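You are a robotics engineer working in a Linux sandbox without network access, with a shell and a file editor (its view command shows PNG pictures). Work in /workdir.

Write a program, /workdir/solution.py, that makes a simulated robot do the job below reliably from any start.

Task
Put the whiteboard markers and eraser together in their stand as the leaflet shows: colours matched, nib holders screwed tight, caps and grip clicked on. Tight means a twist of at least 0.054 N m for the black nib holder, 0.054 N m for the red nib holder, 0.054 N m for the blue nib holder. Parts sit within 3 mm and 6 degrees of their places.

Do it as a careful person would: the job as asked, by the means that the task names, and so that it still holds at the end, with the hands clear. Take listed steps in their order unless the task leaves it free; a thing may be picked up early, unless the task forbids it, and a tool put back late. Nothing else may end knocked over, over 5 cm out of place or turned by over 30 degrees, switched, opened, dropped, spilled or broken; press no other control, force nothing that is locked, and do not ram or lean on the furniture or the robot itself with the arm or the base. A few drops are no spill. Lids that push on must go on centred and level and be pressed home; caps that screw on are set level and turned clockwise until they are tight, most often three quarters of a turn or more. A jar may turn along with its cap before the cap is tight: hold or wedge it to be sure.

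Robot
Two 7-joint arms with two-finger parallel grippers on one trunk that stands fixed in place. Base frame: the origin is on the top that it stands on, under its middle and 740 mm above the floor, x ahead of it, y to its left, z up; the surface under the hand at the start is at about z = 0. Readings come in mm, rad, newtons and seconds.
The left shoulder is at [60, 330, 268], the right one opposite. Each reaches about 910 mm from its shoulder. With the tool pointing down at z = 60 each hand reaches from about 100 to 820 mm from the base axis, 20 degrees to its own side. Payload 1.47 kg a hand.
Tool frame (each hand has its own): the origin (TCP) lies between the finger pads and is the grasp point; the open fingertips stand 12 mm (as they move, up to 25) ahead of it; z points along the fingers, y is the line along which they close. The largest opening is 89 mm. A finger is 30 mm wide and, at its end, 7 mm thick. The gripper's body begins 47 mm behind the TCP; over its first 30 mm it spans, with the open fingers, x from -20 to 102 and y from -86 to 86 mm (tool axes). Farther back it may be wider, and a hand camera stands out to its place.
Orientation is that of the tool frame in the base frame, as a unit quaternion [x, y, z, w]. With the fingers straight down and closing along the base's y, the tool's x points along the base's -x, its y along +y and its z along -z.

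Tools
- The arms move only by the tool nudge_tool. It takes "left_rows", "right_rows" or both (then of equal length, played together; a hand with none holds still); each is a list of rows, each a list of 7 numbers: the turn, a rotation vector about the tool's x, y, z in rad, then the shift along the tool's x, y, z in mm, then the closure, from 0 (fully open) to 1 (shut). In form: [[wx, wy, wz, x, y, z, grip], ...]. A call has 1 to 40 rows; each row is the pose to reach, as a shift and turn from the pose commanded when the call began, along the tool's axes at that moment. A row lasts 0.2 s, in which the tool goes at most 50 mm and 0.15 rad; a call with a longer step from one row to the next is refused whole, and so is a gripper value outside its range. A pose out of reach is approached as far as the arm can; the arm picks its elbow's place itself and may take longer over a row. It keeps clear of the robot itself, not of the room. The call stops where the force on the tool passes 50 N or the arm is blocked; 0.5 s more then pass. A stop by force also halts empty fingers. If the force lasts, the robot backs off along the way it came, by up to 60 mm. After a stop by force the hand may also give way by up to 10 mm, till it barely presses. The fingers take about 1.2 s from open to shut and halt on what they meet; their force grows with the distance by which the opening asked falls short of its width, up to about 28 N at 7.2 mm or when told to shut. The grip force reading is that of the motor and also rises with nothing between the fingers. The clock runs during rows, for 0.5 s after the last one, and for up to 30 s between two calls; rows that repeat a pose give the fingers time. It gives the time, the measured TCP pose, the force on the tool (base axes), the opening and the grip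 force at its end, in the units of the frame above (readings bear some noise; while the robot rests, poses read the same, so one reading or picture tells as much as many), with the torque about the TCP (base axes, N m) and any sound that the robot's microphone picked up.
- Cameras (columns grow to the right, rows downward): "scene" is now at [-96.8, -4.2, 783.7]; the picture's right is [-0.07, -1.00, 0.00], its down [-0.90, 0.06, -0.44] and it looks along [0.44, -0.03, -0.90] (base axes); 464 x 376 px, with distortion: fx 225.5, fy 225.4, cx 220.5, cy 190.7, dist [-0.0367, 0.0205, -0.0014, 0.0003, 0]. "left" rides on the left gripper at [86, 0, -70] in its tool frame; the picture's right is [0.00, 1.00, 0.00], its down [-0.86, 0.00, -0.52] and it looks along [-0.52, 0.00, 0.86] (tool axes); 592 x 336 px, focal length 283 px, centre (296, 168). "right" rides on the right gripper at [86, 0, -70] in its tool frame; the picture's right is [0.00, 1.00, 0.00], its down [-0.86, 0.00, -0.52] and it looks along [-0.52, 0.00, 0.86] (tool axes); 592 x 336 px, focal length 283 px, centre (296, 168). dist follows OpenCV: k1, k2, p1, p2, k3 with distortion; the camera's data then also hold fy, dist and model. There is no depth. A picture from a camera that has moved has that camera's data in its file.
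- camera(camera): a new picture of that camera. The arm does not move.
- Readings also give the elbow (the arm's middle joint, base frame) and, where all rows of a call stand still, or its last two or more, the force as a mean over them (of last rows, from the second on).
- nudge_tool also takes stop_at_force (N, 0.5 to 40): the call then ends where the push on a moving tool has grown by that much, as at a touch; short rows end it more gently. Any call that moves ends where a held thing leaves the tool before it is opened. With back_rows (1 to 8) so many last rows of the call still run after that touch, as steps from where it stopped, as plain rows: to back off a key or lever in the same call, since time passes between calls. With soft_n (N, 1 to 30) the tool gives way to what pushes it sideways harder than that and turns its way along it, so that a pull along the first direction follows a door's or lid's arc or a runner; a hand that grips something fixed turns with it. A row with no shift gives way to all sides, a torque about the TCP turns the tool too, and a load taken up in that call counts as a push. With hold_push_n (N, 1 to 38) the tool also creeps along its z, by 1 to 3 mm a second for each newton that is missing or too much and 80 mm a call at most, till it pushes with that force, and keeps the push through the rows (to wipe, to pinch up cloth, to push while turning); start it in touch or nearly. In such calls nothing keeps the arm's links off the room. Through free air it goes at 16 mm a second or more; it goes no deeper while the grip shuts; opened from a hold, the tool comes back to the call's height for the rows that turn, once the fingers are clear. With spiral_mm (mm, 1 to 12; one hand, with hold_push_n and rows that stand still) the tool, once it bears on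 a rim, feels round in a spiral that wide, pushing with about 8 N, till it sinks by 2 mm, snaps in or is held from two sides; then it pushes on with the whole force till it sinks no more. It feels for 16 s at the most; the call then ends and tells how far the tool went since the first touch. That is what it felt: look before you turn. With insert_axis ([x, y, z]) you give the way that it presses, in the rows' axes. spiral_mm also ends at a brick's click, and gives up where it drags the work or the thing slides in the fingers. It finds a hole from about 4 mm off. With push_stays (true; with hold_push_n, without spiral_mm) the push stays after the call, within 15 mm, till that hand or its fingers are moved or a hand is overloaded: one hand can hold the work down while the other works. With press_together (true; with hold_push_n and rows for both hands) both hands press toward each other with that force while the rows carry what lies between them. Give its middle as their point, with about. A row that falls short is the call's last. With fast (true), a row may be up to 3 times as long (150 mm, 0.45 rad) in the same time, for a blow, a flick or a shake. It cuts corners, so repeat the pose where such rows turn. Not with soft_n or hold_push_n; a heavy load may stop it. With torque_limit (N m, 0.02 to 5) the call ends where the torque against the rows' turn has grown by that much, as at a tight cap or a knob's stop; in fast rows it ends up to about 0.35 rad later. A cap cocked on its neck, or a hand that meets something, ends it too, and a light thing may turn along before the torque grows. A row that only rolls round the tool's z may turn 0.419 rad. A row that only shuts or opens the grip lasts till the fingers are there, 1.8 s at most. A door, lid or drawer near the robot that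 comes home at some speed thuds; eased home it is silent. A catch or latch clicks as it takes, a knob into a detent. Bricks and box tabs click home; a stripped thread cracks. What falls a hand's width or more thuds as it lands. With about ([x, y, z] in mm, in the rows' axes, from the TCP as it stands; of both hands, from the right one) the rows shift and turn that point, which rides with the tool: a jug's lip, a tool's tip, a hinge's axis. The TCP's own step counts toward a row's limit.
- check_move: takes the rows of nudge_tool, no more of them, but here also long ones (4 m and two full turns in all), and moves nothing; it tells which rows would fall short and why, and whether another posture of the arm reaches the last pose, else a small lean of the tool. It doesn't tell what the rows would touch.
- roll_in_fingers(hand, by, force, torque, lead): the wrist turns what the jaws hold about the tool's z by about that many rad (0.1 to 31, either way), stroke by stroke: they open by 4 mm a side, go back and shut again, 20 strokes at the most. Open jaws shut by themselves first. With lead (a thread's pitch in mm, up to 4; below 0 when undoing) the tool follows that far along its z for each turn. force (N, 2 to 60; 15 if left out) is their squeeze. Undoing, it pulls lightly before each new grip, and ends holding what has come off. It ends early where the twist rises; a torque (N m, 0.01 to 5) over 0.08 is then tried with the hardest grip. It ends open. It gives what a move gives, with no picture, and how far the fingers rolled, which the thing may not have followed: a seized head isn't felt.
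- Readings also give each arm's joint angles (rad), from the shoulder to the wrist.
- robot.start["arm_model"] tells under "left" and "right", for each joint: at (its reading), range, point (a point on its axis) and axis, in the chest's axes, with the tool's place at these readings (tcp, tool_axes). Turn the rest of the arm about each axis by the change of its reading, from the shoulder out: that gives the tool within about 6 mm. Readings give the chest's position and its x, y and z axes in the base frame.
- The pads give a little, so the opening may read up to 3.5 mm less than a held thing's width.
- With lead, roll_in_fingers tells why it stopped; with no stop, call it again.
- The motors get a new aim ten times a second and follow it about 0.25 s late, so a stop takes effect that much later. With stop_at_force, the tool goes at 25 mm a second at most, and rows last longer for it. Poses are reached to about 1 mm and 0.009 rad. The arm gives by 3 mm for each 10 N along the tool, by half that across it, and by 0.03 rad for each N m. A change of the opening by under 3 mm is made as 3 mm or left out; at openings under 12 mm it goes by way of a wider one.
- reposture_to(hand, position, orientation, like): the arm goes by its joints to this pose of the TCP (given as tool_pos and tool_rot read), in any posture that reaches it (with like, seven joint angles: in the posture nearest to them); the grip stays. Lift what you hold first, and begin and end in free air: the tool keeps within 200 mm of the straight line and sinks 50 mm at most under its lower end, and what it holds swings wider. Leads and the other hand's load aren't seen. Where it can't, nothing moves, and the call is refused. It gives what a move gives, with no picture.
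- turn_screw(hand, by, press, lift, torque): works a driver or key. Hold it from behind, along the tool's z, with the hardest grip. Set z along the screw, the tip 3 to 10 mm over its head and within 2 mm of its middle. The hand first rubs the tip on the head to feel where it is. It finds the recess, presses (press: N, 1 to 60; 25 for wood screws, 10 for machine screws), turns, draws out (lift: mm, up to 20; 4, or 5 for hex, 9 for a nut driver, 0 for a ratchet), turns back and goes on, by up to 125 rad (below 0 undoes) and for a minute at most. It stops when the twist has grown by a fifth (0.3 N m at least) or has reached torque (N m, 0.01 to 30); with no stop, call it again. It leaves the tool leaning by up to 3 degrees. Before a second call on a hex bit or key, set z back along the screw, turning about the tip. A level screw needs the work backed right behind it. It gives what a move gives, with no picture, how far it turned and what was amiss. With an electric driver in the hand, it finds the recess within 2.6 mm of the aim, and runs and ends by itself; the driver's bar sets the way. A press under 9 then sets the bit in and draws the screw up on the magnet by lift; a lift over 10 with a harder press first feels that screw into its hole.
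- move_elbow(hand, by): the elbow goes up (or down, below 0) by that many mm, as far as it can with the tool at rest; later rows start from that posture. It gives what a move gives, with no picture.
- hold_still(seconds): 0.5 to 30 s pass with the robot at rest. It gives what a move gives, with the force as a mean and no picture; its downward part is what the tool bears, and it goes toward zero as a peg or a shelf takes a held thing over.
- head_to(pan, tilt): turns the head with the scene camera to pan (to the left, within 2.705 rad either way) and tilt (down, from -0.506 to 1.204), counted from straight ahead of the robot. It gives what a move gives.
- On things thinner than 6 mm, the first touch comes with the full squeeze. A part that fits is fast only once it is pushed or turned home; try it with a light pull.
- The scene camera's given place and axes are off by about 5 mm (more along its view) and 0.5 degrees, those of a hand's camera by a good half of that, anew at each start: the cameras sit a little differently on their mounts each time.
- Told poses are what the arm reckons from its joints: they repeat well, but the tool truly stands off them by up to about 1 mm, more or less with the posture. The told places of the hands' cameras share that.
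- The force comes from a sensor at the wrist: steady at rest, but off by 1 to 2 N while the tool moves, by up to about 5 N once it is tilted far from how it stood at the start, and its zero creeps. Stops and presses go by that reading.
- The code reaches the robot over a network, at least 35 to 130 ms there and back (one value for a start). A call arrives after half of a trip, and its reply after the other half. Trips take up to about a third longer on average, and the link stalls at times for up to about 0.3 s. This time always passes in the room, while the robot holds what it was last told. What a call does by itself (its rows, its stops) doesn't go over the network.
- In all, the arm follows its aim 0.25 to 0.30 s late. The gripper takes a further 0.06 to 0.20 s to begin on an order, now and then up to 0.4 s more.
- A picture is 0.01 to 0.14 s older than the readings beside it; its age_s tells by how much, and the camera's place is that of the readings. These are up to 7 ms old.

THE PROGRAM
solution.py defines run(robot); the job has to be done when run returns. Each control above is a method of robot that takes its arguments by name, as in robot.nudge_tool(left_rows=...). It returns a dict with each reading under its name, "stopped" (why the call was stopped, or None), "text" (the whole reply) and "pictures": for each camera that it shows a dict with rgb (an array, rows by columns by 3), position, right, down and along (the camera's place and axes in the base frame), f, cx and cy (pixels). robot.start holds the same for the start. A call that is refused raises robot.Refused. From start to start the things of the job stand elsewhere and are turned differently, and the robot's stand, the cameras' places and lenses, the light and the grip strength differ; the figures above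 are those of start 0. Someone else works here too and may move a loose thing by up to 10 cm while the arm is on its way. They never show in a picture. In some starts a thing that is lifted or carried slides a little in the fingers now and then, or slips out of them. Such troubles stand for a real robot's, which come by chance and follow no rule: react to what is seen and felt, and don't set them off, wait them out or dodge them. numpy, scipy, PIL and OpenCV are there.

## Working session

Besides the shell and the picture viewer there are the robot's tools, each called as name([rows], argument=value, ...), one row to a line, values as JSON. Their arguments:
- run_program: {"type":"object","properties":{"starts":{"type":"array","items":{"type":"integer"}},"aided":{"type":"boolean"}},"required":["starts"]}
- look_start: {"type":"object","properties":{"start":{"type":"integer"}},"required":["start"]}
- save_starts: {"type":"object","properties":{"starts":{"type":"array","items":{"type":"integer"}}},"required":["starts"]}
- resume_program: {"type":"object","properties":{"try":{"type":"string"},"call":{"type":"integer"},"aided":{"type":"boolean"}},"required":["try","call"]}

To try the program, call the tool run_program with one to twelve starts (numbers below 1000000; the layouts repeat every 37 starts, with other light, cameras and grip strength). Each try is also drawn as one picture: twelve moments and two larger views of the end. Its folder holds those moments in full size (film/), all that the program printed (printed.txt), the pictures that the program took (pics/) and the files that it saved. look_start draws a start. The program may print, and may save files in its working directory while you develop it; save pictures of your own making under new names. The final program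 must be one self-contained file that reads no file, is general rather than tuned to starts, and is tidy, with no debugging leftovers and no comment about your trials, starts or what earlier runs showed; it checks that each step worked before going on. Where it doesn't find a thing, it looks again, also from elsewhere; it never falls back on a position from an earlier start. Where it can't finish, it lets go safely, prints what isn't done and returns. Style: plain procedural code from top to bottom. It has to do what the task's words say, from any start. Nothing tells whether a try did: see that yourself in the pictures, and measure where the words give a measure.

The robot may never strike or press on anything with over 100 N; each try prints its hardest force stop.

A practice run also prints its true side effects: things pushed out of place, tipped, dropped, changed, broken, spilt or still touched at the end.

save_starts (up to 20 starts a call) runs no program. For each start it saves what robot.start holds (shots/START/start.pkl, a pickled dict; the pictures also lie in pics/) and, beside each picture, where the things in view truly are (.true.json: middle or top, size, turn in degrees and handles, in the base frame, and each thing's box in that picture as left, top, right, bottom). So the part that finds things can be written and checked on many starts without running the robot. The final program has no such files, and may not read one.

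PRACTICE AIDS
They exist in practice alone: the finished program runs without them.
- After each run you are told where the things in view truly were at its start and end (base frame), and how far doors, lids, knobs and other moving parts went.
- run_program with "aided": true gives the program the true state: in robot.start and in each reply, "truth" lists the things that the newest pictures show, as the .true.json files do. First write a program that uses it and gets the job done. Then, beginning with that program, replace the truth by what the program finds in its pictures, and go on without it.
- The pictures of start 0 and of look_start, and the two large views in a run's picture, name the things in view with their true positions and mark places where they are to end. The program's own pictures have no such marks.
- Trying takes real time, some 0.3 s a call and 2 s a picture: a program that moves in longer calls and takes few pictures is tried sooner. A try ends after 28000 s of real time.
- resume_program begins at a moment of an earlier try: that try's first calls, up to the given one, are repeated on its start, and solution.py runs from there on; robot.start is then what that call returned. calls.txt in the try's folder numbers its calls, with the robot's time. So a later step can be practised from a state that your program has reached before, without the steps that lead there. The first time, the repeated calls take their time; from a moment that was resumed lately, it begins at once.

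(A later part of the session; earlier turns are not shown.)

View /workdir/view/a.png

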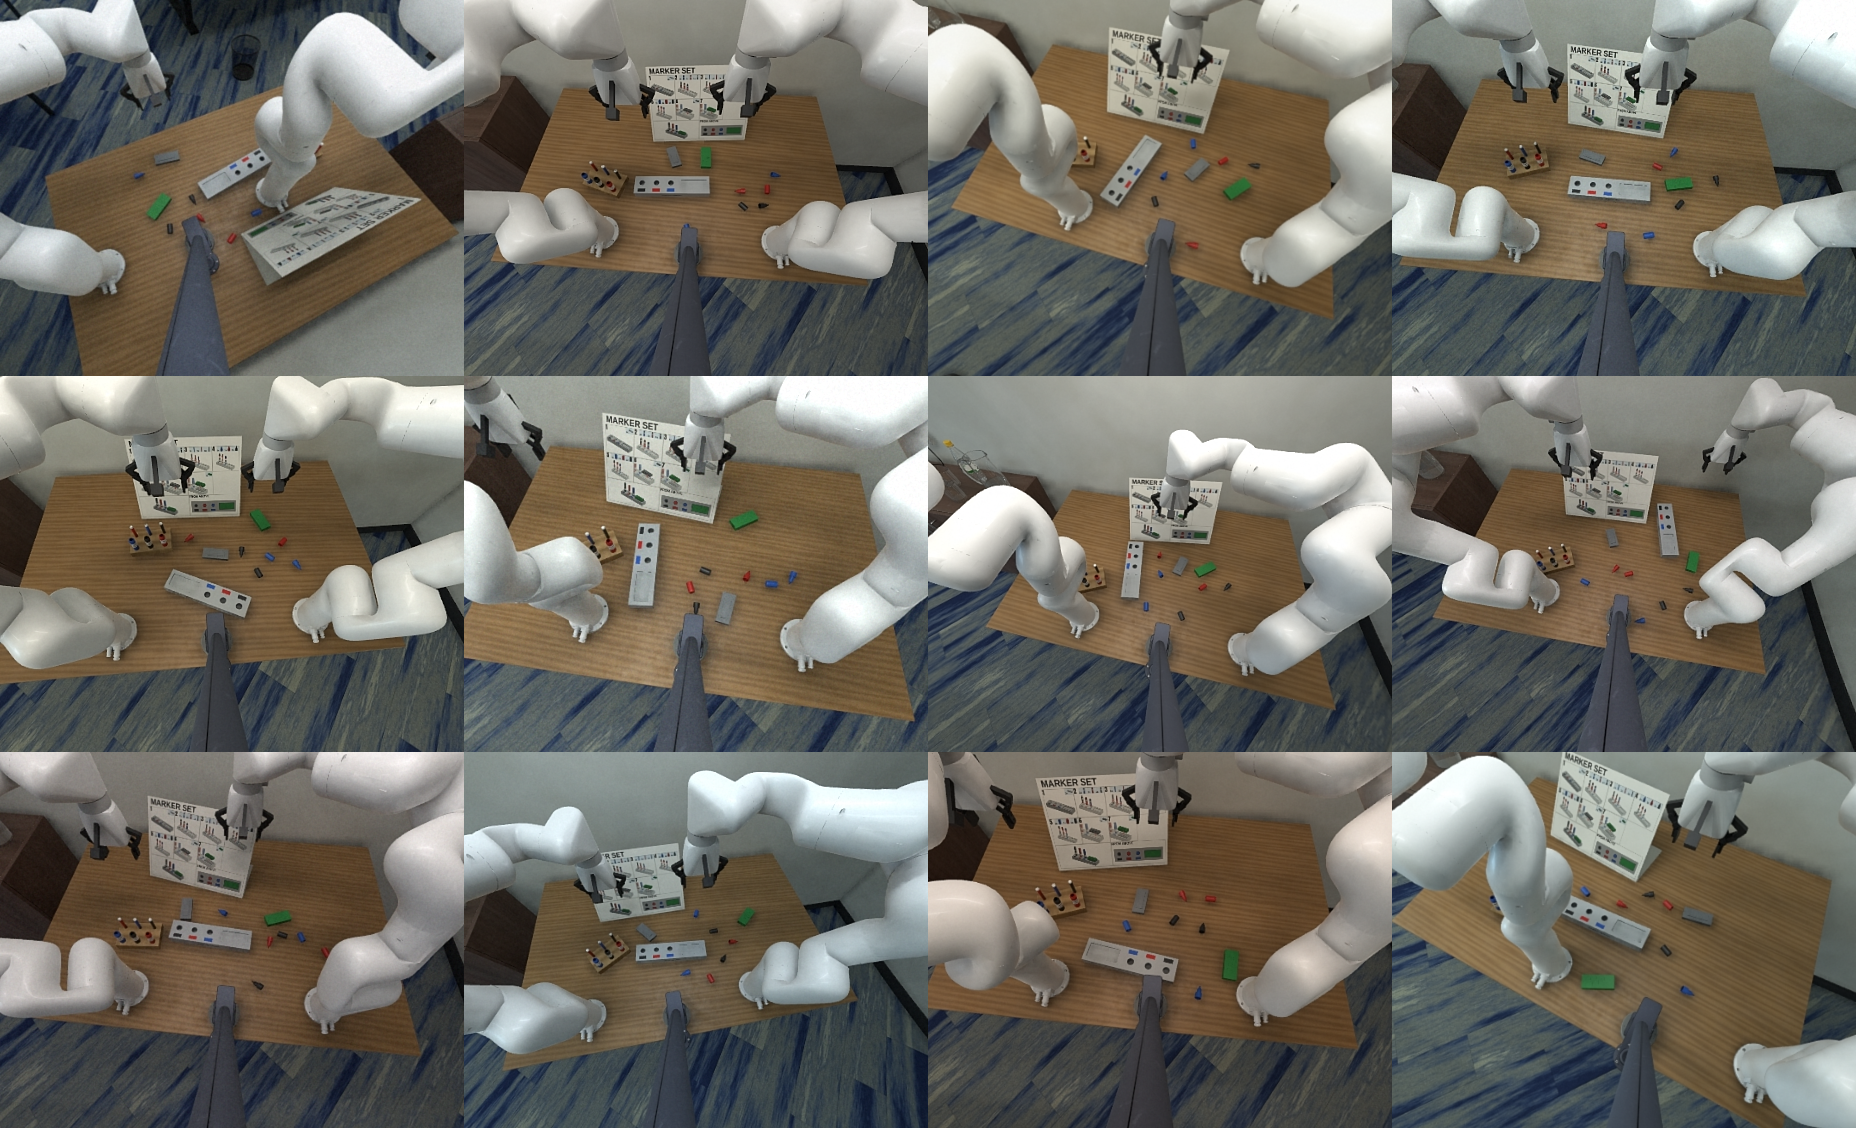

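View /workdir/view/b.png

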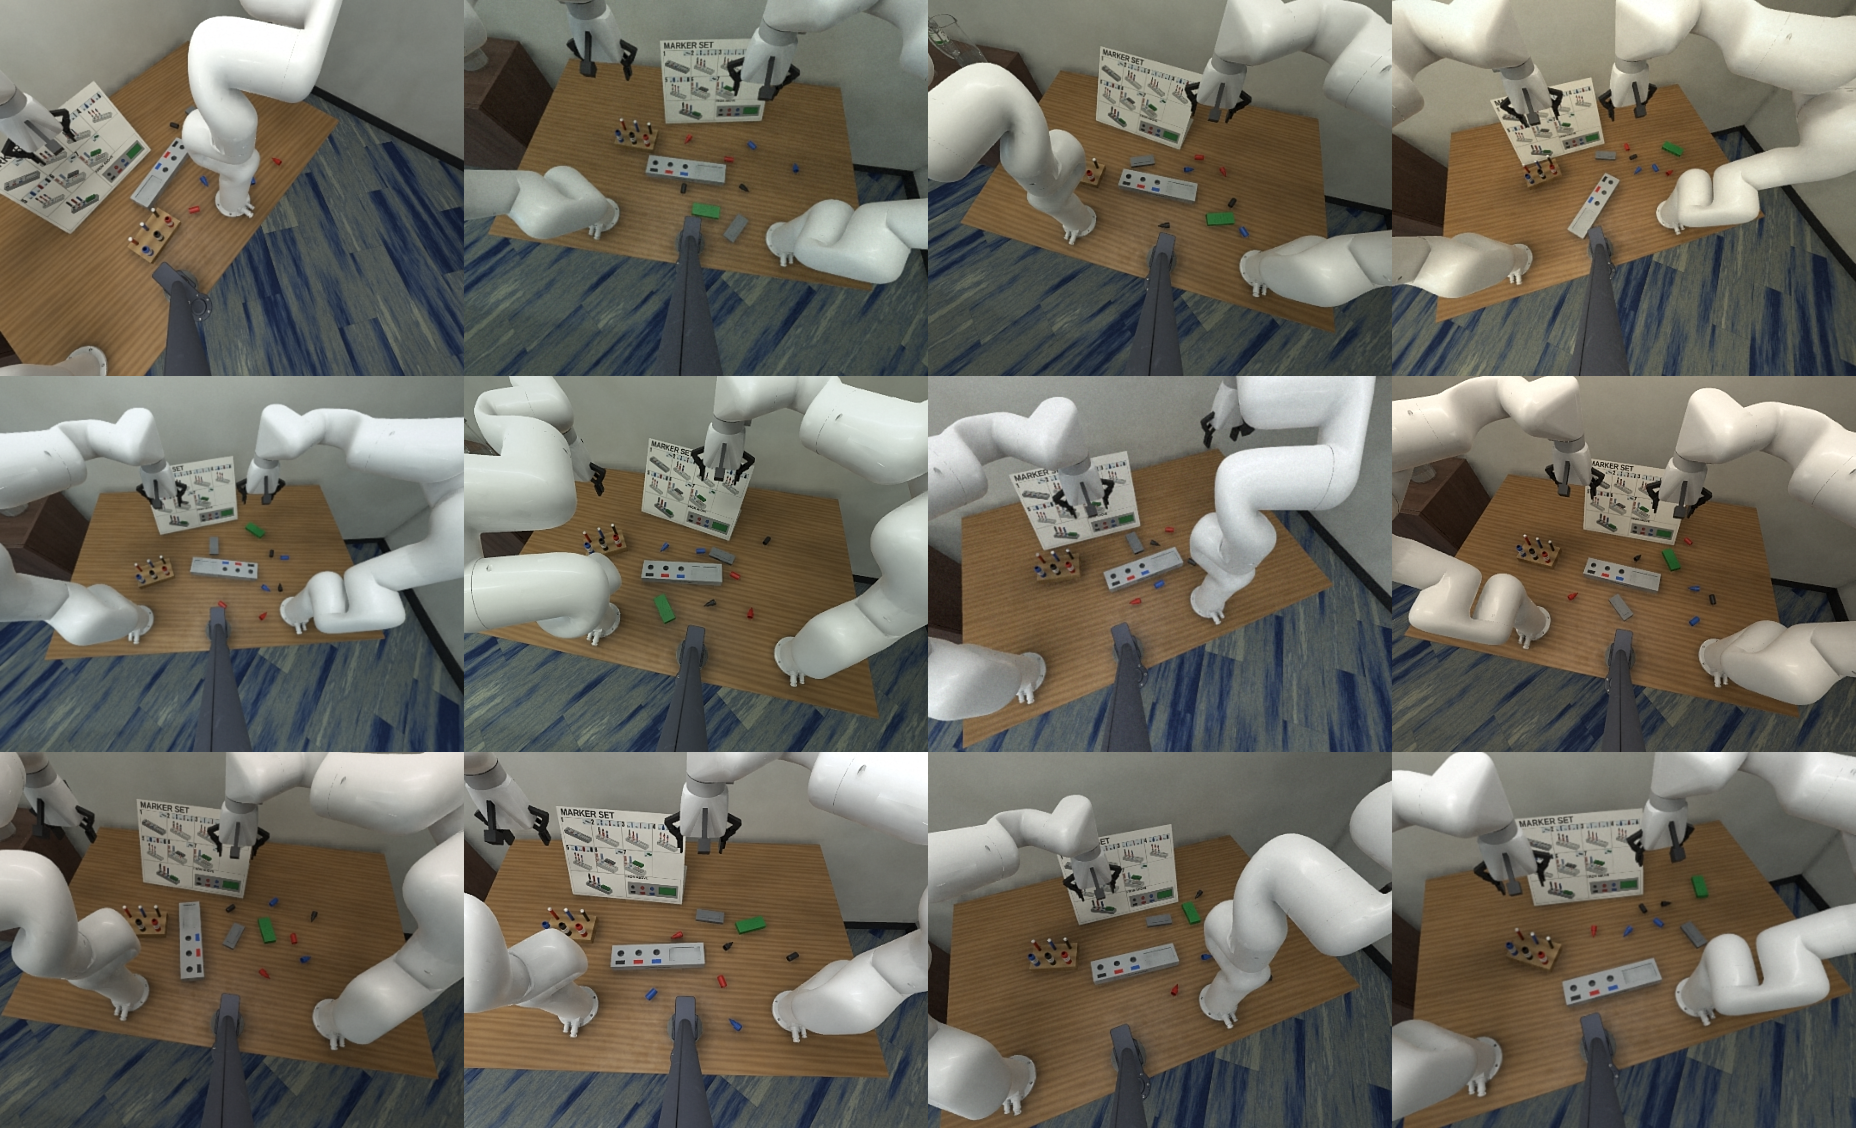

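View /workdir/view/c.png

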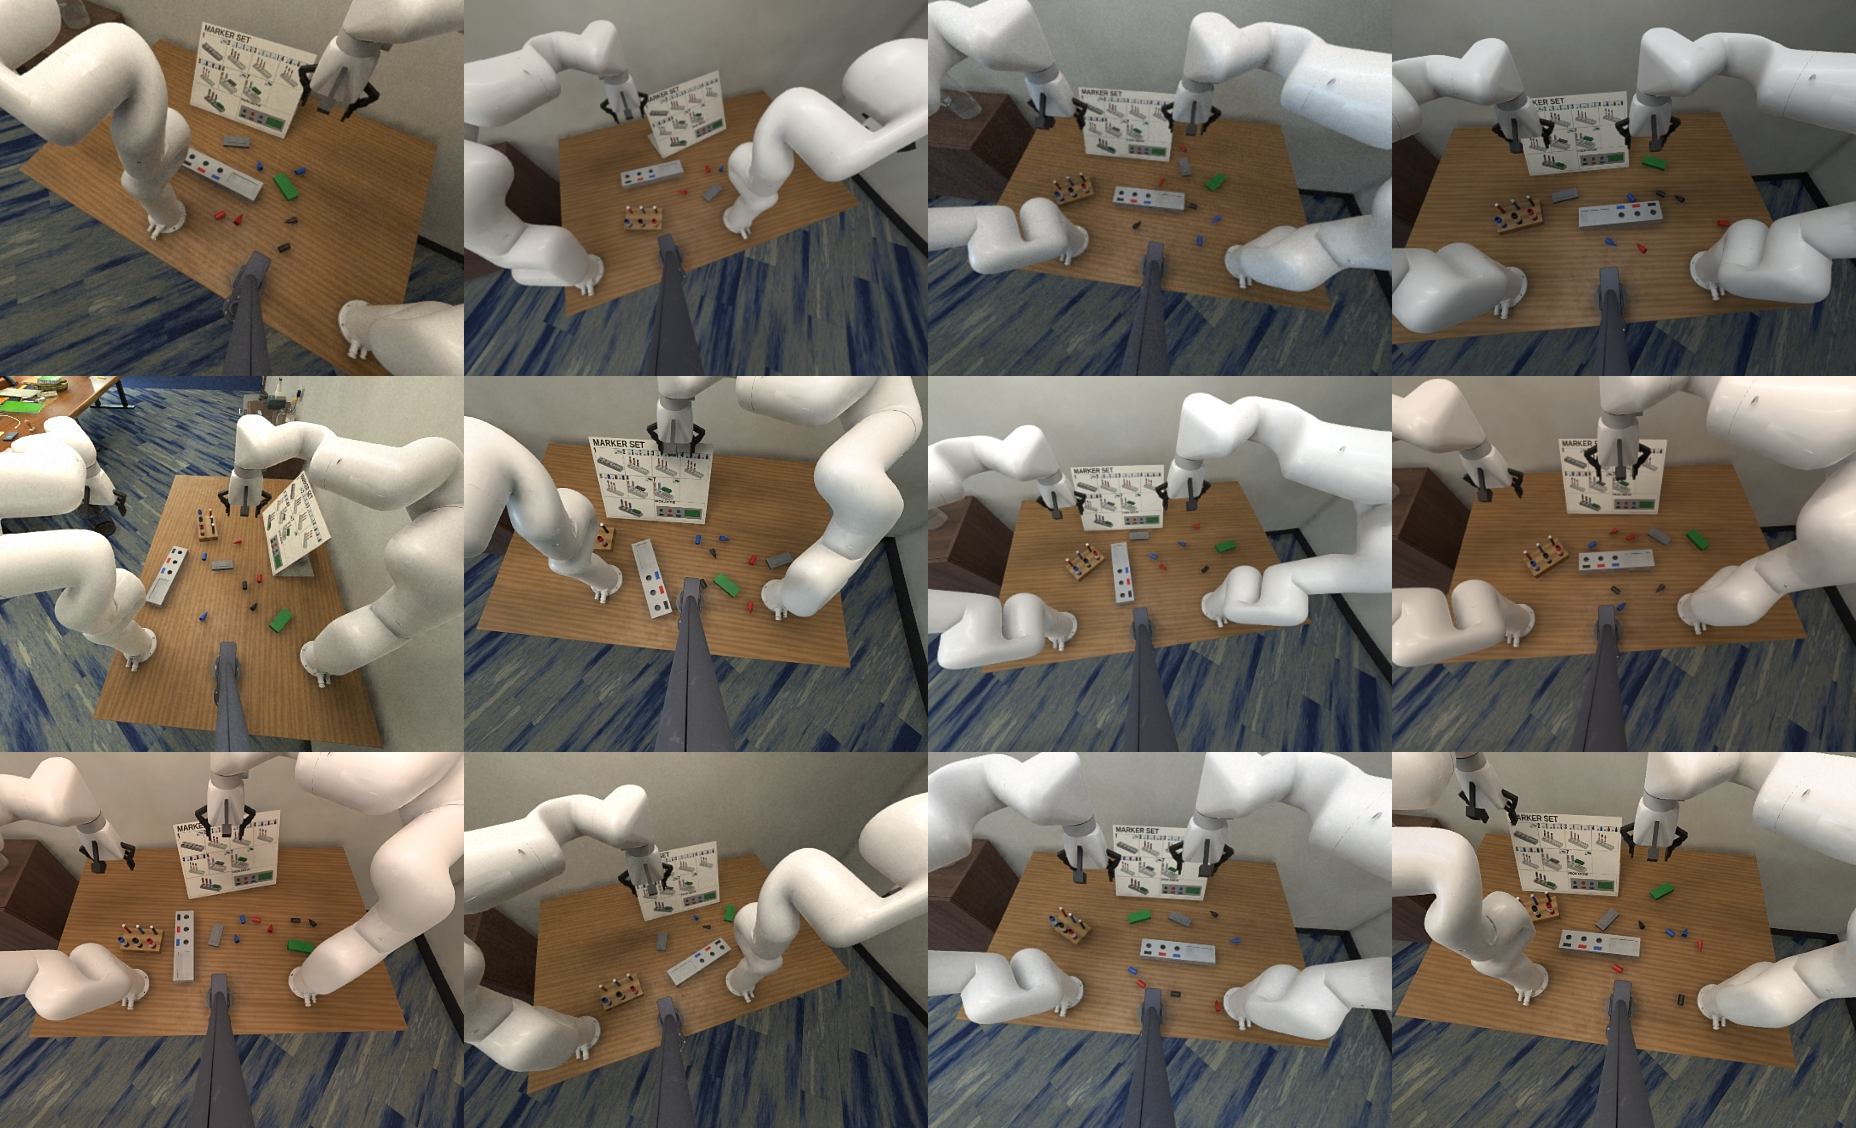

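```bash
cd /workdir; cat > dev/layouts.py <<'E'
import json,pickle,numpy as np
def layout(s):
    d={}
    for c in ['left','right','scene']:
        for x in json.load(open(f'/workdir/shots/{s}/pics/000_{c}.true.json'))['things']: d[x['name']]=x
    return d
if __name__=='__main__':
    import cv2
    S=np.full((5*330,8*390,3),255,np.uint8)
    for s in range(37):
        d=layout(s); st=pickle.load(open(f'/workdir/shots/{s}/start.pkl','rb'))
        im=np.full((330,390,3),245,np.uint8)
        k=0.3
        P=lambda x,y:(int(195-y*k),int(250-x*k))
        for y in (330,-330): cv2.circle(im,P(60,y),int(65*k),(120,120,120),-1)
        cv2.circle(im,P(0,0),int(50*k),(120,90,90),-1)
        for n,x in d.items():
            col=(0,0,255) if n.startswith('red') else (255,0,0) if n.startswith('blue') else (0,150,0) if 'grip' in n else (0,0,0)
            a=np.radians(x['yaw']); c=np.array(x['centre'][:2]); sx,sy=x['size'][:2]
            if x['tilt']>45 and 'leaflet' not in n: sx=x['size'][2]
            pts=[c+np.array([np.cos(a),np.sin(a)])*sx/2*i+np.array([-np.sin(a),np.cos(a)])*sy/2*j for i,j in((1,1),(1,-1),(-1,-1),(-1,1))]
            cv2.polylines(im,[np.array([P(*p) for p in pts])],True,col,1)
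        for h in('left','right'):
            p=st[h+'_tool_pos']; cv2.drawMarker(im,P(p[0],p[1]),(0,160,255))
        cv2.putText(im,str(s),(5,20),0,0.7,(0,0,0),2)
        cv2.rectangle(im,(0,0),(389,329),(0,0,0))
        S[(s//8)*330:(s//8+1)*330,(s%8)*390:(s%8+1)*390]=im
        print(s,len(d),st['left_tool_pos'],st['right_tool_pos'],st['pictures']['scene']['position'],st['pictures']['scene']['f'],st['pictures']['left']['f'],st['pictures']['right']['f'],st['head pan, tilt'], d.get('leaflet',{}).get('centre'),d.get('leaflet',{}).get('size'),d.get('leaflet',{}).get('yaw'))
    cv2.imwrite('/workdir/view/a.png',S[:,:1560]);cv2.imwrite('/workdir/view/b.png',S[:1320,1560:])
E
python3 dev/layouts.py
```

```text
0 16 [396.8, 295.5, 295.3] [383.8, -77.1, 334.6] [-96.8  -4.2 783.7] 225.5 282.6 282.6 [-0.065, 1.119] None None None
1 16 [459.5, -53.7, 229.1] [68.3, -730.3, 314.6] [-109.2  -24.4  778.2] 208.8 282.6 282.6 [-0.449, 1.21] None None None
2 16 [341.4, 192.0, 339.9] [372.6, -120.2, 332.7] [-98.9   3.7 782. ] 209.7 282.6 282.6 [0.061, 1.147] [604.0, -14.0, 133.0] [420.0, 193.0, 265.0] -86.0
3 16 [68.4, 730.0, 250.6] [456.6, 79.7, 296.0] [-104.6   15.3  779.1] 223.8 282.6 282.6 [0.271, 1.197] [589.0, 151.0, 133.0] [420.0, 193.0, 265.0] -90.0
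4 16 [391.4, 246.3, 323.6] [383.5, -81.0, 347.5] [-97.2   4.7 780.5] 227.5 282.6 282.6 [0.075, 1.136] None None None
5 16 [377.0, 106.5, 319.9] [421.4, -191.2, 258.1] [-97.2  -5.2 783.5] 224.9 282.6 282.6 [-0.082, 1.124] None None None
6 15 [398.1, 502.2, 312.1] [462.1, 26.0, 254.7] [-98.8   8.1 782.4] 254.3 282.6 282.6 [0.131, 1.141] [569.0, 166.0, 133.0] [420.0, 193.0, 265.0] -97.0
7 16 [68.4, 730.2, 347.4] [461.3, 39.5, 261.4] [-93.3  13.9 788.2] 184.9 282.6 282.6 [0.206, 1.052] [620.0, 47.0, 133.0] [420.0, 193.0, 265.0] -82.0
8 16 [414.2, 206.4, 330.4] [665.0, -329.9, 215.9] [-100.8    9.5  780.9] 183.8 282.6 282.6 [0.161, 1.166] [582.0, 139.0, 133.0] [420.0, 193.0, 265.0] -89.0
9 16 [403.5, 350.0, 282.0] [522.2, -10.2, 271.4] [-98.5   5.9 782.5] 225.5 282.6 282.6 [0.096, 1.14] [610.0, 150.0, 133.0] [420.0, 193.0, 265.0] -102.0
10 16 [427.4, 178.3, 252.0] [364.5, -143.3, 319.4] [-95.7 -11.7 785.5] 192.5 282.6 282.6 [-0.18, 1.093] [594.0, 91.0, 133.0] [420.0, 193.0, 265.0] -90.0
11 16 [372.5, 432.6, 331.0] [462.3, 28.6, 289.9] [-101.3    4.8  780.1] 244.6 282.6 282.6 [0.084, 1.178] [608.0, 204.0, 133.0] [420.0, 193.0, 265.0] -81.0
12 16 [68.9, 730.9, 274.5] [385.8, 67.8, 342.1] [-105.1   28.7  782.6] 258.0 282.6 282.6 [0.482, 1.138] None None None
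13 16 [459.7, -53.5, 273.8] [186.5, -709.6, 260.0] [-120.3  -48.8  783.3] 230.4 282.6 282.6 [-0.888, 1.126] [529.0, -79.0, 133.0] [420.0, 193.0, 265.0] -85.0
14 16 [373.0, 272.9, 354.7] [374.2, -116.5, 341.6] [-103.3    7.7  778.9] 218.8 282.6 282.6 [0.136, 1.201] None None None
15 16 [122.5, 725.3, 267.0] [390.1, -36.1, 320.8] [-100.5   16.1  782.4] 216.1 282.6 282.6 [0.265, 1.141] [600.0, 227.0, 133.0] [420.0, 193.0, 265.0] -99.0
16 16 [386.0, 65.7, 356.5] [337.8, -198.0, 349.3] [-101.4  -17.7  782. ] 188.1 282.6 282.6 [-0.293, 1.147] [599.0, 55.0, 133.0] [420.0, 193.0, 265.0] -88.0
17 16 [430.9, 168.4, 280.4] [430.2, -171.3, 280.9] [-95.6  -3.5 784.7] 184.0 282.6 282.6 [-0.052, 1.103] [630.0, 89.0, 133.0] [420.0, 193.0, 265.0] -79.0
18 16 [359.6, 395.0, 319.1] [462.9, 8.0, 333.3] [-94.8  13.1 786.6] 226.4 282.6 282.6 [0.197, 1.075] None None None
19 15 [389.9, -36.2, 281.6] [445.0, -494.0, 356.5] [-99.4 -24.  785.4] 220.7 282.6 282.6 [-0.377, 1.094] [587.0, -20.0, 133.0] [420.0, 193.0, 265.0] -94.0
20 16 [410.9, 213.5, 326.1] [383.7, -77.1, 332.2] [-94.   12.1 787.3] 213.8 282.6 282.6 [0.182, 1.066] [609.0, 45.0, 133.0] [420.0, 193.0, 265.0] -92.0
21 16 [413.7, 490.2, 313.5] [461.1, 33.1, 261.4] [-96.8   9.1 784.2] 235.8 282.6 282.6 [0.145, 1.112] [599.0, 198.0, 133.0] [420.0, 193.0, 265.0] -94.0
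22 16 [419.9, 418.3, 323.7] [390.6, -30.2, 336.2] [-96.1   1.6 784.3] 252.8 282.6 282.6 [0.026, 1.112] None None None
23 16 [458.9, -59.1, 228.3] [74.7, -730.3, 343.8] [-94.5 -24.2 790. ] 244.7 282.6 282.6 [-0.354, 1.026] [610.0, -177.0, 133.0] [420.0, 193.0, 265.0] -94.0
24 16 [383.2, 79.9, 303.0] [372.3, -273.7, 308.4] [-95.2 -19.  787.6] 256.4 282.6 282.6 [-0.284, 1.059] [621.0, -117.0, 133.0] [420.0, 193.0, 265.0] -99.0
25 16 [68.0, 730.1, 277.5] [390.3, 32.3, 354.6] [-104.2   31.7  784.5] 245.4 282.6 282.6 [0.517, 1.107] None None None
26 16 [509.0, -9.5, 296.0] [105.9, -727.9, 306.5] [-98.6 -21.5 785.2] 182.2 282.6 282.6 [-0.335, 1.096] [631.0, -294.0, 133.0] [420.0, 193.0, 265.0] -78.0
27 16 [341.6, 312.6, 356.9] [387.4, -59.5, 331.2] [-94.6   7.7 786. ] 195.0 282.6 282.6 [0.117, 1.084] None None None
28 16 [414.1, 206.3, 278.9] [369.1, -130.8, 301.3] [-89.7  -5.5 790.6] 229.1 282.6 282.6 [-0.077, 1.016] [601.0, 97.0, 133.0] [420.0, 193.0, 265.0] -88.0
29 16 [446.3, 453.9, 307.8] [462.6, -21.7, 318.9] [-87.9   5.5 792.6] 202.0 282.6 282.6 [0.077, 0.99] [620.0, -269.0, 133.0] [420.0, 193.0, 265.0] -176.0
30 16 [67.8, 730.1, 311.0] [454.6, 88.5, 261.8] [-107.2    5.1  776.1] 206.0 282.6 282.6 [0.096, 1.251] [431.0, 179.0, 133.0] [420.0, 193.0, 265.0] -89.0
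31 16 [443.5, 228.2, 257.1] [349.2, -177.3, 337.2] [-96.1  -8.5 784.7] 182.2 282.6 282.6 [-0.133, 1.105] [628.0, 28.0, 133.0] [420.0, 193.0, 265.0] -95.0
32 16 [412.3, 303.5, 280.8] [388.0, -55.3, 355.2] [-98.9  -3.9 782. ] 207.3 282.6 282.6 [-0.063, 1.147] None None None
33 16 [415.1, 339.8, 254.4] [462.0, -25.0, 330.7] [-99.6  -0.8 781.4] 201.6 282.6 282.6 [-0.014, 1.159] [587.0, -53.0, 133.0] [420.0, 193.0, 265.0] -79.0
34 16 [387.0, -56.7, 323.8] [68.2, -730.6, 359.2] [-95.9 -21.  787.5] 185.4 282.6 282.6 [-0.318, 1.063] [599.0, -215.0, 133.0] [420.0, 193.0, 265.0] -90.0
35 16 [341.3, 192.8, 340.7] [377.4, -104.9, 345.6] [-95.7   4.5 784.7] 202.9 282.6 282.6 [0.07, 1.105] None None None
36 15 [487.4, 442.3, 321.7] [390.2, -34.0, 325.3] [-99.5   7.7 781.8] 220.5 282.6 282.6 [0.127, 1.15] [550.0, 272.0, 133.0] [420.0, 193.0, 265.0] -88.0
```

View /workdir/view/a.png

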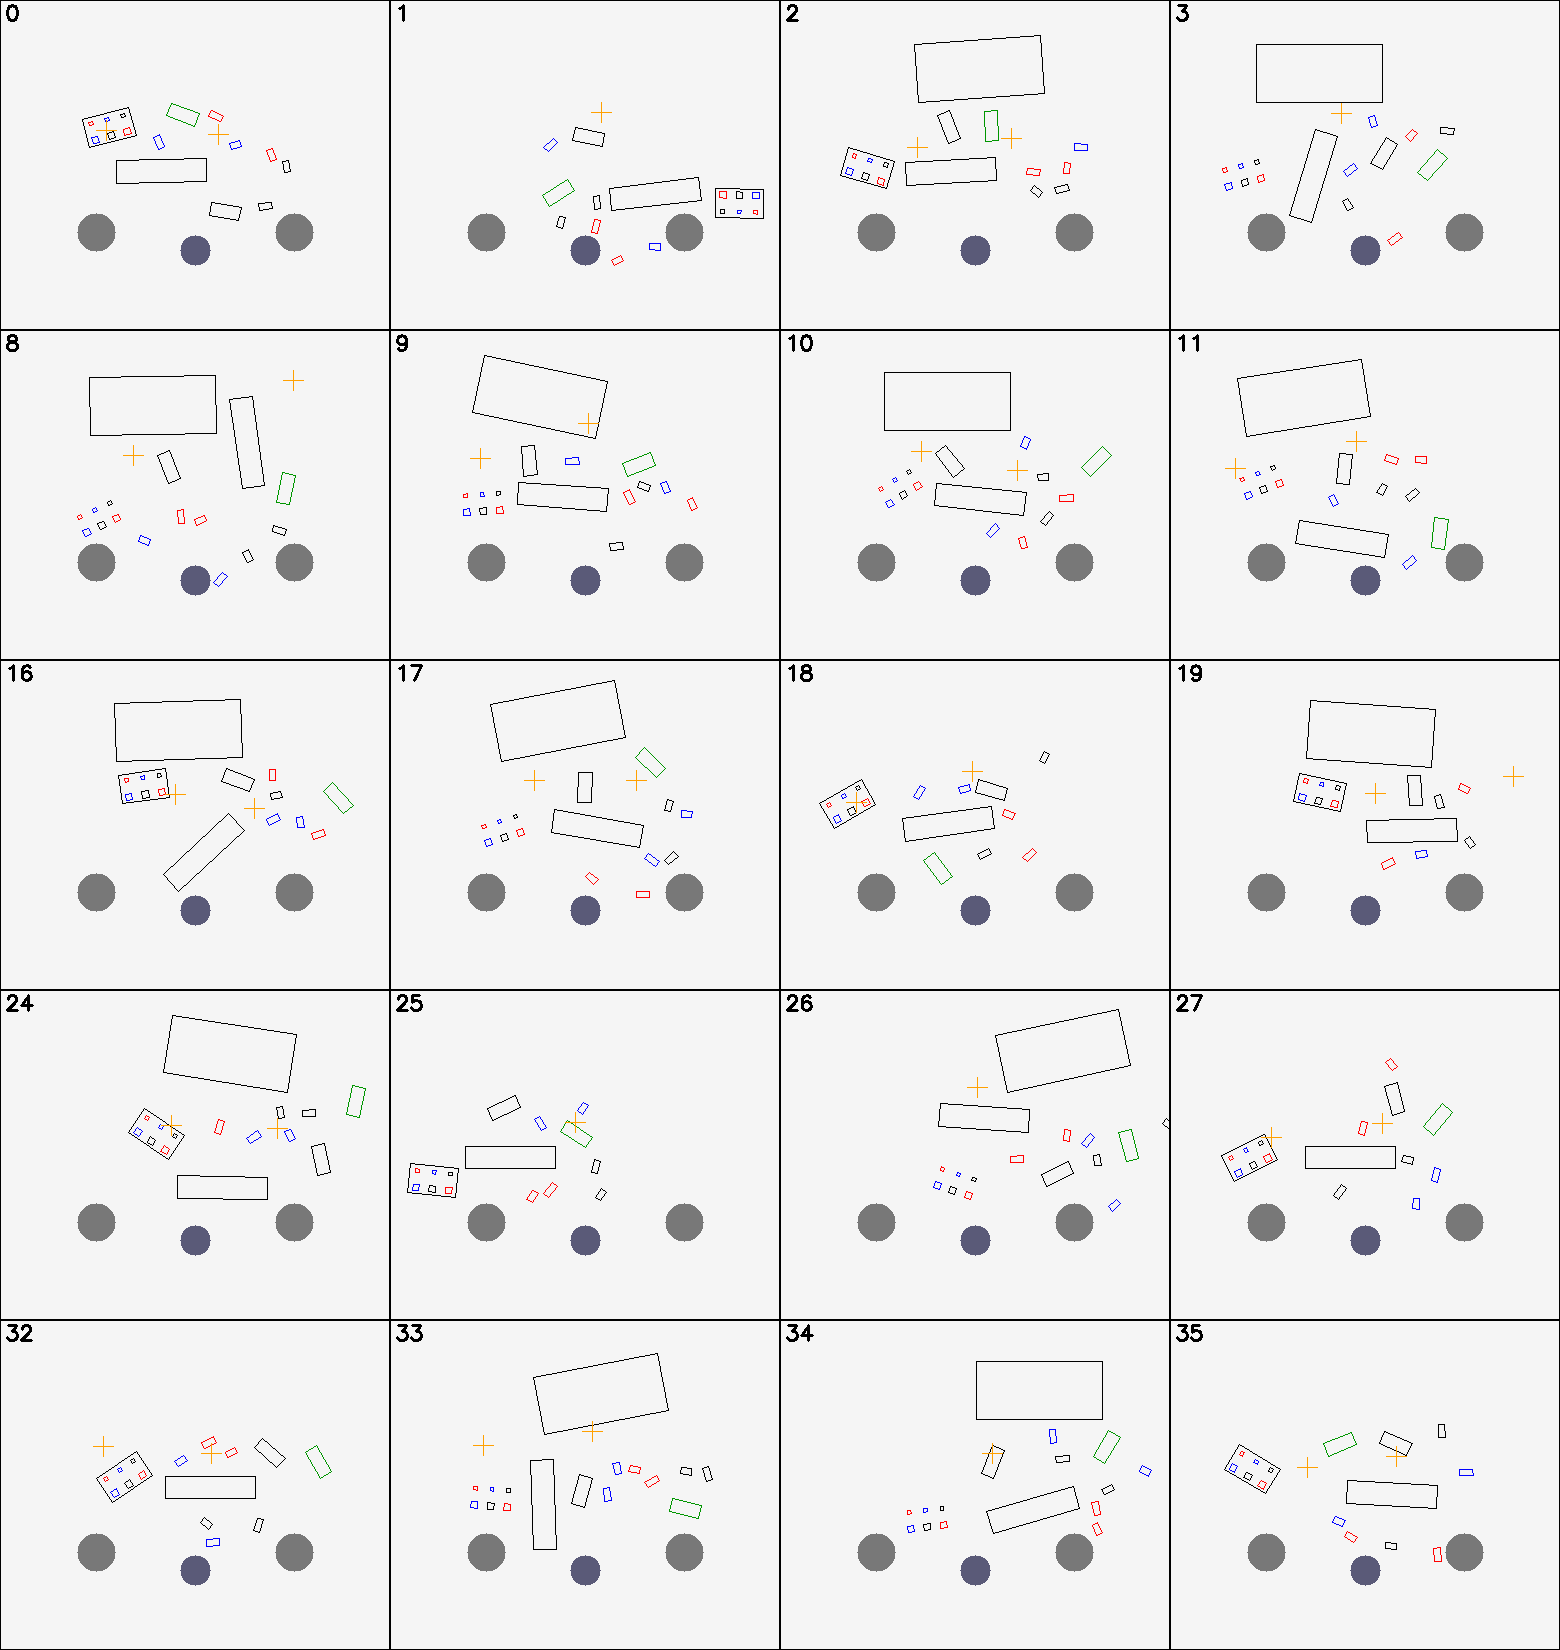

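View /workdir/view/b.png

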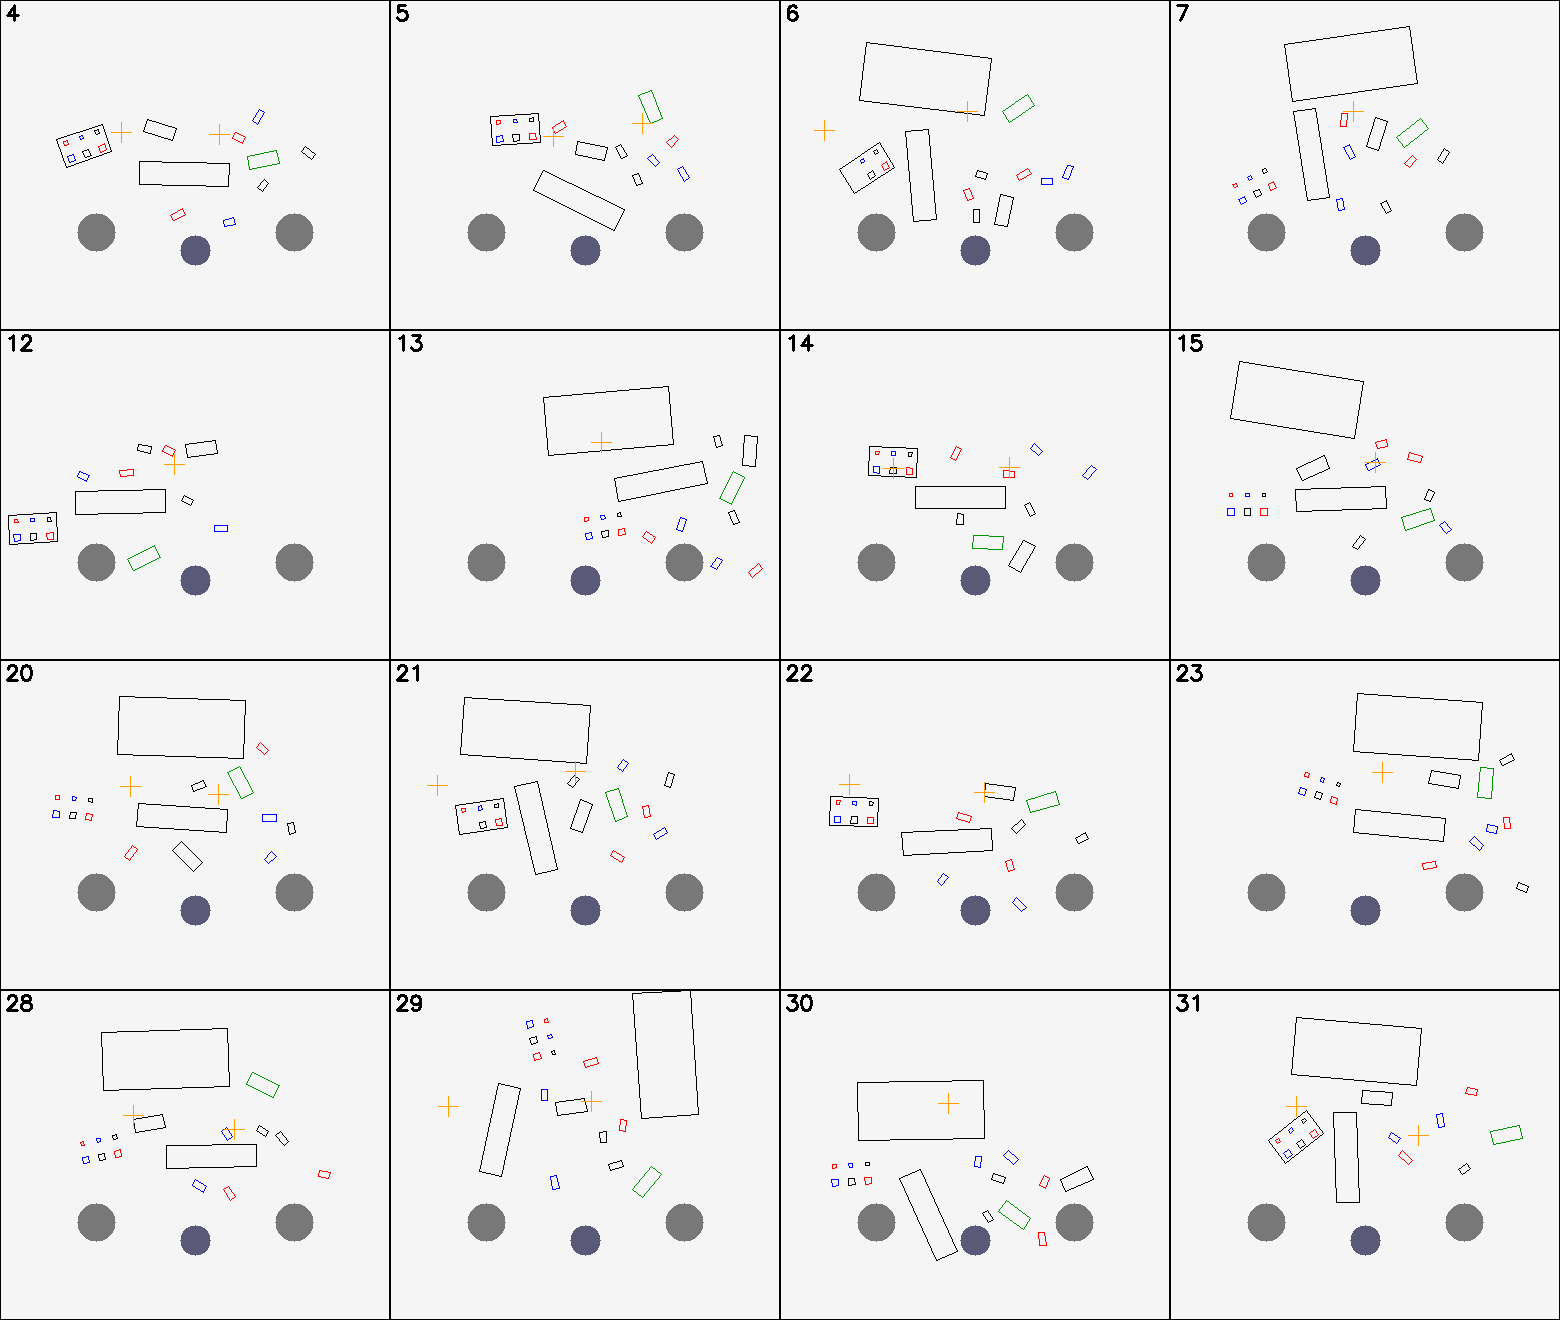

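```bash
cd /workdir; cat > dev/lib0.py <<'E'
import numpy as np, cv2, json, pickle
from scipy.spatial.transform import Rotation as Rot
ST={}
def pose(h):
    r=ST['r']; return np.array(r[h+'_tool_pos'],float), Rot.from_quat(r[h+'_tool_rot']).as_matrix()
def call(robot,name,**k):
    r=getattr(robot,name)(**k)
    if 'left_tool_pos' in r: ST['r']=r
    if r.get('stopped'): print(name,'STOPPED',r['stopped'])
    return r
def rows_to(h,p,R,g,step=40,astep=0.14,hold=0):
    p0,R0=pose(h)
    d=R0.T@(np.array(p,float)-p0); w=Rot.from_matrix(R0.T@R).as_rotvec()
    n=int(max(1,np.ceil(np.linalg.norm(d)/step),np.ceil(np.linalg.norm(w)/astep)))
    rows=[[float(v) for v in (*(w*i/n),*(d*i/n),g)] for i in range(1,n+1)]
    return rows+[rows[-1]]*hold
def go(robot,h,p,R,g,step=40,hold=0,**k):
    rows=rows_to(h,p,R,g,step,hold=hold)
    while len(rows)>40:
        call(robot,'nudge_tool',**{h+'_rows':rows[:40]},**k); rows=rows_to(h,p,R,g,step,hold=hold)
    return call(robot,'nudge_tool',**{h+'_rows':rows},**k)
def down(yaw=0,pitch=0):
    # yaw: heading (deg) that the camera looks toward; pitch: fingers lean toward that heading
    return Rot.from_euler('z',yaw,degrees=True).as_matrix()@Rot.from_euler('y',-pitch,degrees=True).as_matrix()@np.diag([-1.,1,-1])
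CAM=np.array([86.,0,-70]); CAL=np.array([-0.52,0,0.854])
def look(robot,h,target,R,dist,name,g=0):
    p=np.array(target,float)-R@(CAM+CAL*dist)
    go(robot,h,p,R,g)
    return snap(robot,h,name)
def snap(robot,c,name):
    r=call(robot,'camera',camera=c); P=r['pictures'][c]
    cv2.imwrite(name+'.png',P['rgb'][:,:,::-1])
    pickle.dump({k:v for k,v in r.items()},open(name+'.pkl','wb'))
    return r
E
cat dev/lib0.py > solution.py; cat >> solution.py <<'E'
def run(robot):
    ST['r']=robot.start
    T={t['name']:t for t in robot.start['truth']}
    print(robot.start['truth'])
    r=go(robot,'left',[330,450,330],down(0),0)
    print(r.keys()); print(r['text'])
    R=down(0,24)
    c=np.array([604,-14,133.])
    up=np.array([0.57,0,0.82]); 
    look(robot,'right',c,R,330,'leaf_all')
    for i,(a,b) in enumerate([(70,-140),(70,0),(70,130),(-10,130),(-10,0),(-10,-140),(-80,-100),(-80,100)]):
        look(robot,'right',c+up*a+np.array([-b*0.07,b,0]),R,185,'leaf%d'%i)
    r=robot.check_move(right_rows=[[0,0,0,300,0,100,0],[0,0,0,400,0,100,0],[0,0,0,600,0,100,0]]); print(r)
E
```

```text
(no output)
```

run_program(starts=[2], aided=true)

```text
start 2: the program ran to its end; ended at 19 s after 20 calls; force stops 0; side effects: none; picture: runs/003_start2/film.png
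truly, at the start (base frame, mm): marker stand middle [262.0, 80.0, 18.0], turned -87.0 degrees; black marker barrel middle [245.0, 366.0, 48.0], turned -106.0 degrees; black ink cartridge middle [283.0, 297.0, 49.0], turned -106.0 degrees; red marker barrel middle [229.0, 313.0, 48.0], turned -106.0 degrees; red ink cartridge middle [314.0, 402.0, 49.0], turned -106.0 degrees; blue marker barrel middle [261.0, 418.0, 48.0], turned -106.0 degrees; blue ink cartridge middle [299.0, 350.0, 49.0], turned -106.0 degrees; felt pad middle [411.0, 86.0, 9.0], turned -159.0 degrees; black nib holder middle [204.0, -290.0, 9.0], turned -76.0 degrees; black marker cap middle [195.0, -205.0, 11.0], turned -133.0 degrees; red nib holder middle [261.0, -195.0, 9.0], turned 86.0 degrees; red marker cap middle [273.0, -307.0, 11.0], turned -6.0 degrees; blue nib holder middle [343.0, -353.0, 9.0], turned -92.0 degrees; eraser grip middle [413.0, -55.0, 10.0], turned 1.0 degrees; leaflet middle [604.0, -14.0, 133.0], turned -86.0 degrees; refill rack middle [272.0, 358.0, 15.0], turned -106.0 degrees
truly, at the end (base frame, mm): marker stand middle [262.0, 80.0, 18.0], turned -87.0 degrees; black marker barrel middle [245.0, 366.0, 48.0], turned -106.0 degrees; black ink cartridge middle [283.0, 297.0, 49.0], turned -106.0 degrees; red marker barrel middle [229.0, 313.0, 48.0], turned -106.0 degrees; red ink cartridge middle [314.0, 402.0, 49.0], turned -106.0 degrees; blue marker barrel middle [261.0, 418.0, 48.0], turned -106.0 degrees; blue ink cartridge middle [299.0, 350.0, 49.0], turned -106.0 degrees; felt pad middle [411.0, 86.0, 9.0], turned -159.0 degrees; black nib holder middle [204.0, -290.0, 9.0], turned -76.0 degrees; black marker cap middle [195.0, -205.0, 11.0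], turned -133.0 degrees; red nib holder middle [261.0, -195.0, 9.0], turned 86.0 degrees; red marker cap middle [273.0, -307.0, 11.0], turned -6.0 degrees; blue nib holder middle [343.0, -353.0, 9.0], turned -92.0 degrees; eraser grip middle [413.0, -55.0, 10.0], turned 1.0 degrees; leaflet middle [604.0, -14.0, 133.0], turned -86.0 degrees; refill rack middle [272.0, 358.0, 15.0], turned -106.0 degrees
: the arm would meet the robot's body; short by 139.0 mm and 0.0 rad; no clear posture reaches the last pose from here; it does with the tool turned by [-0.244, 0.0, -0.105] rad about the base axes)", 'truth': [{'name': 'marker stand', 'centre': [262.0, 80.0, 18.0], 'size': [300.0, 76.0, 36.0], 'yaw': -87.0, 'tilt': 0, 'foot_top_z': [0.0, 36.0]}, {'name': 'black marker barrel', 'centre': [245.0, 366.0, 48.0], 'size': [21.0, 21.0, 86.0], 'yaw': -106.0, 'tilt': 0, 'foot_top_z': [5.0, 91.0]}, {'name': 'black ink cartridge', 'centre': [283.0, 297.0, 49.0], 'size': [12.0, 12.0, 88.0], 'yaw': -106.0, 'tilt': 0, 'foot_top_z': [5.0, 93.0]}, {'name': 'red marker barrel', 'centre': [229.0, 313.0, 48.0], 'size': [21.0, 21.0, 86.0], 'yaw': -106.0, 'tilt': 0, 'foot_top_z': [5.0, 91.0]}, {'name': 'red ink cartridge', 'centre': [314.0, 402.0, 49.0], 'size': [12.0, 12.0, 88.0], 'yaw': -106.0, 'tilt': 0, 'foot_top_z': [5.0, 93.0]}, {'name': 'blue marker barrel', 'centre': [261.0, 418.0, 48.0], 'size': [21.0, 21.0, 86.0], 'yaw': -106.0, 'tilt': 0, 'foot_top_z': [5.0, 91.0]}, {'name': 'blue ink cartridge', 'centre': [299.0, 350.0, 49.0], 'size': [12.0, 12.0, 88.0], 'yaw': -106.0, 'tilt': 0, 'foot_top_z': [5.0, 93.0]}, {'name': 'felt pad', 'centre': [411.0, 86.0, 9.0], 'size': [100.0, 44.0, 18.0], 'yaw': -159.0, 'tilt': 0, 'foot_top_z': [0.0, 18.0]}, {'name': 'black nib holder', 'centre': [204.0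, -290.0, 9.0], 'size': [21.0, 21.0, 44.0], 'yaw': -76.0, 'tilt': 105, 'foot_top_z': [-7.0, 25.0]}, {'name': 'black marker cap', 'centre': [195.0, -205.0, 11.0], 'size': [21.0, 21.0, 36.0], 'yaw': -133.0, 'tilt': 90, 'foot_top_z': [0.0, 21.0]}, {'name': 'red nib holder', 'centre': [261.0, -195.0, 9.0], 'size': [21.0, 21.0, 44.0], 'yaw': 86.0, 'tilt': 105, 'foot_top_z': [-7.0, 25.0]}, {'name': 'red marker cap', 'centre': [273.0, -307.0, 11.0], 'size': [21.0, 21.0, 36.0], 'yaw': -6.0, 'tilt': 90, 'foot_top_z': [0.0, 21.0]}, {'name': 'blue nib holder', 'centre': [343.0, -353.0, 9.0], 'size': [21.0, 21.0, 44.0], 'yaw': -92.0, 'tilt': 105, 'foot_top_z': [-7.0, 25.0]}, {'name': 'eraser grip', 'centre': [413.0, -55.0, 10.0], 'size': [100.0, 44.0, 20.0], 'yaw': 1.0, 'tilt': 0, 'foot_top_z': [0.0, 20.0]}, {'name': 'leaflet', 'centre': [604.0, -14.0, 133.0], 'size': [420.0, 193.0, 265.0], 'yaw': -86.0, 'tilt': 0, 'foot_top_z': [0.0, 265.0]}, {'name': 'refill rack', 'centre': [272.0, 358.0, 15.0], 'size': [160.0, 96.0, 30.0], 'yaw': -106.0, 'tilt': 0, 'foot_top_z': [0.0, 30.0]}], 'pictures': {}}
```

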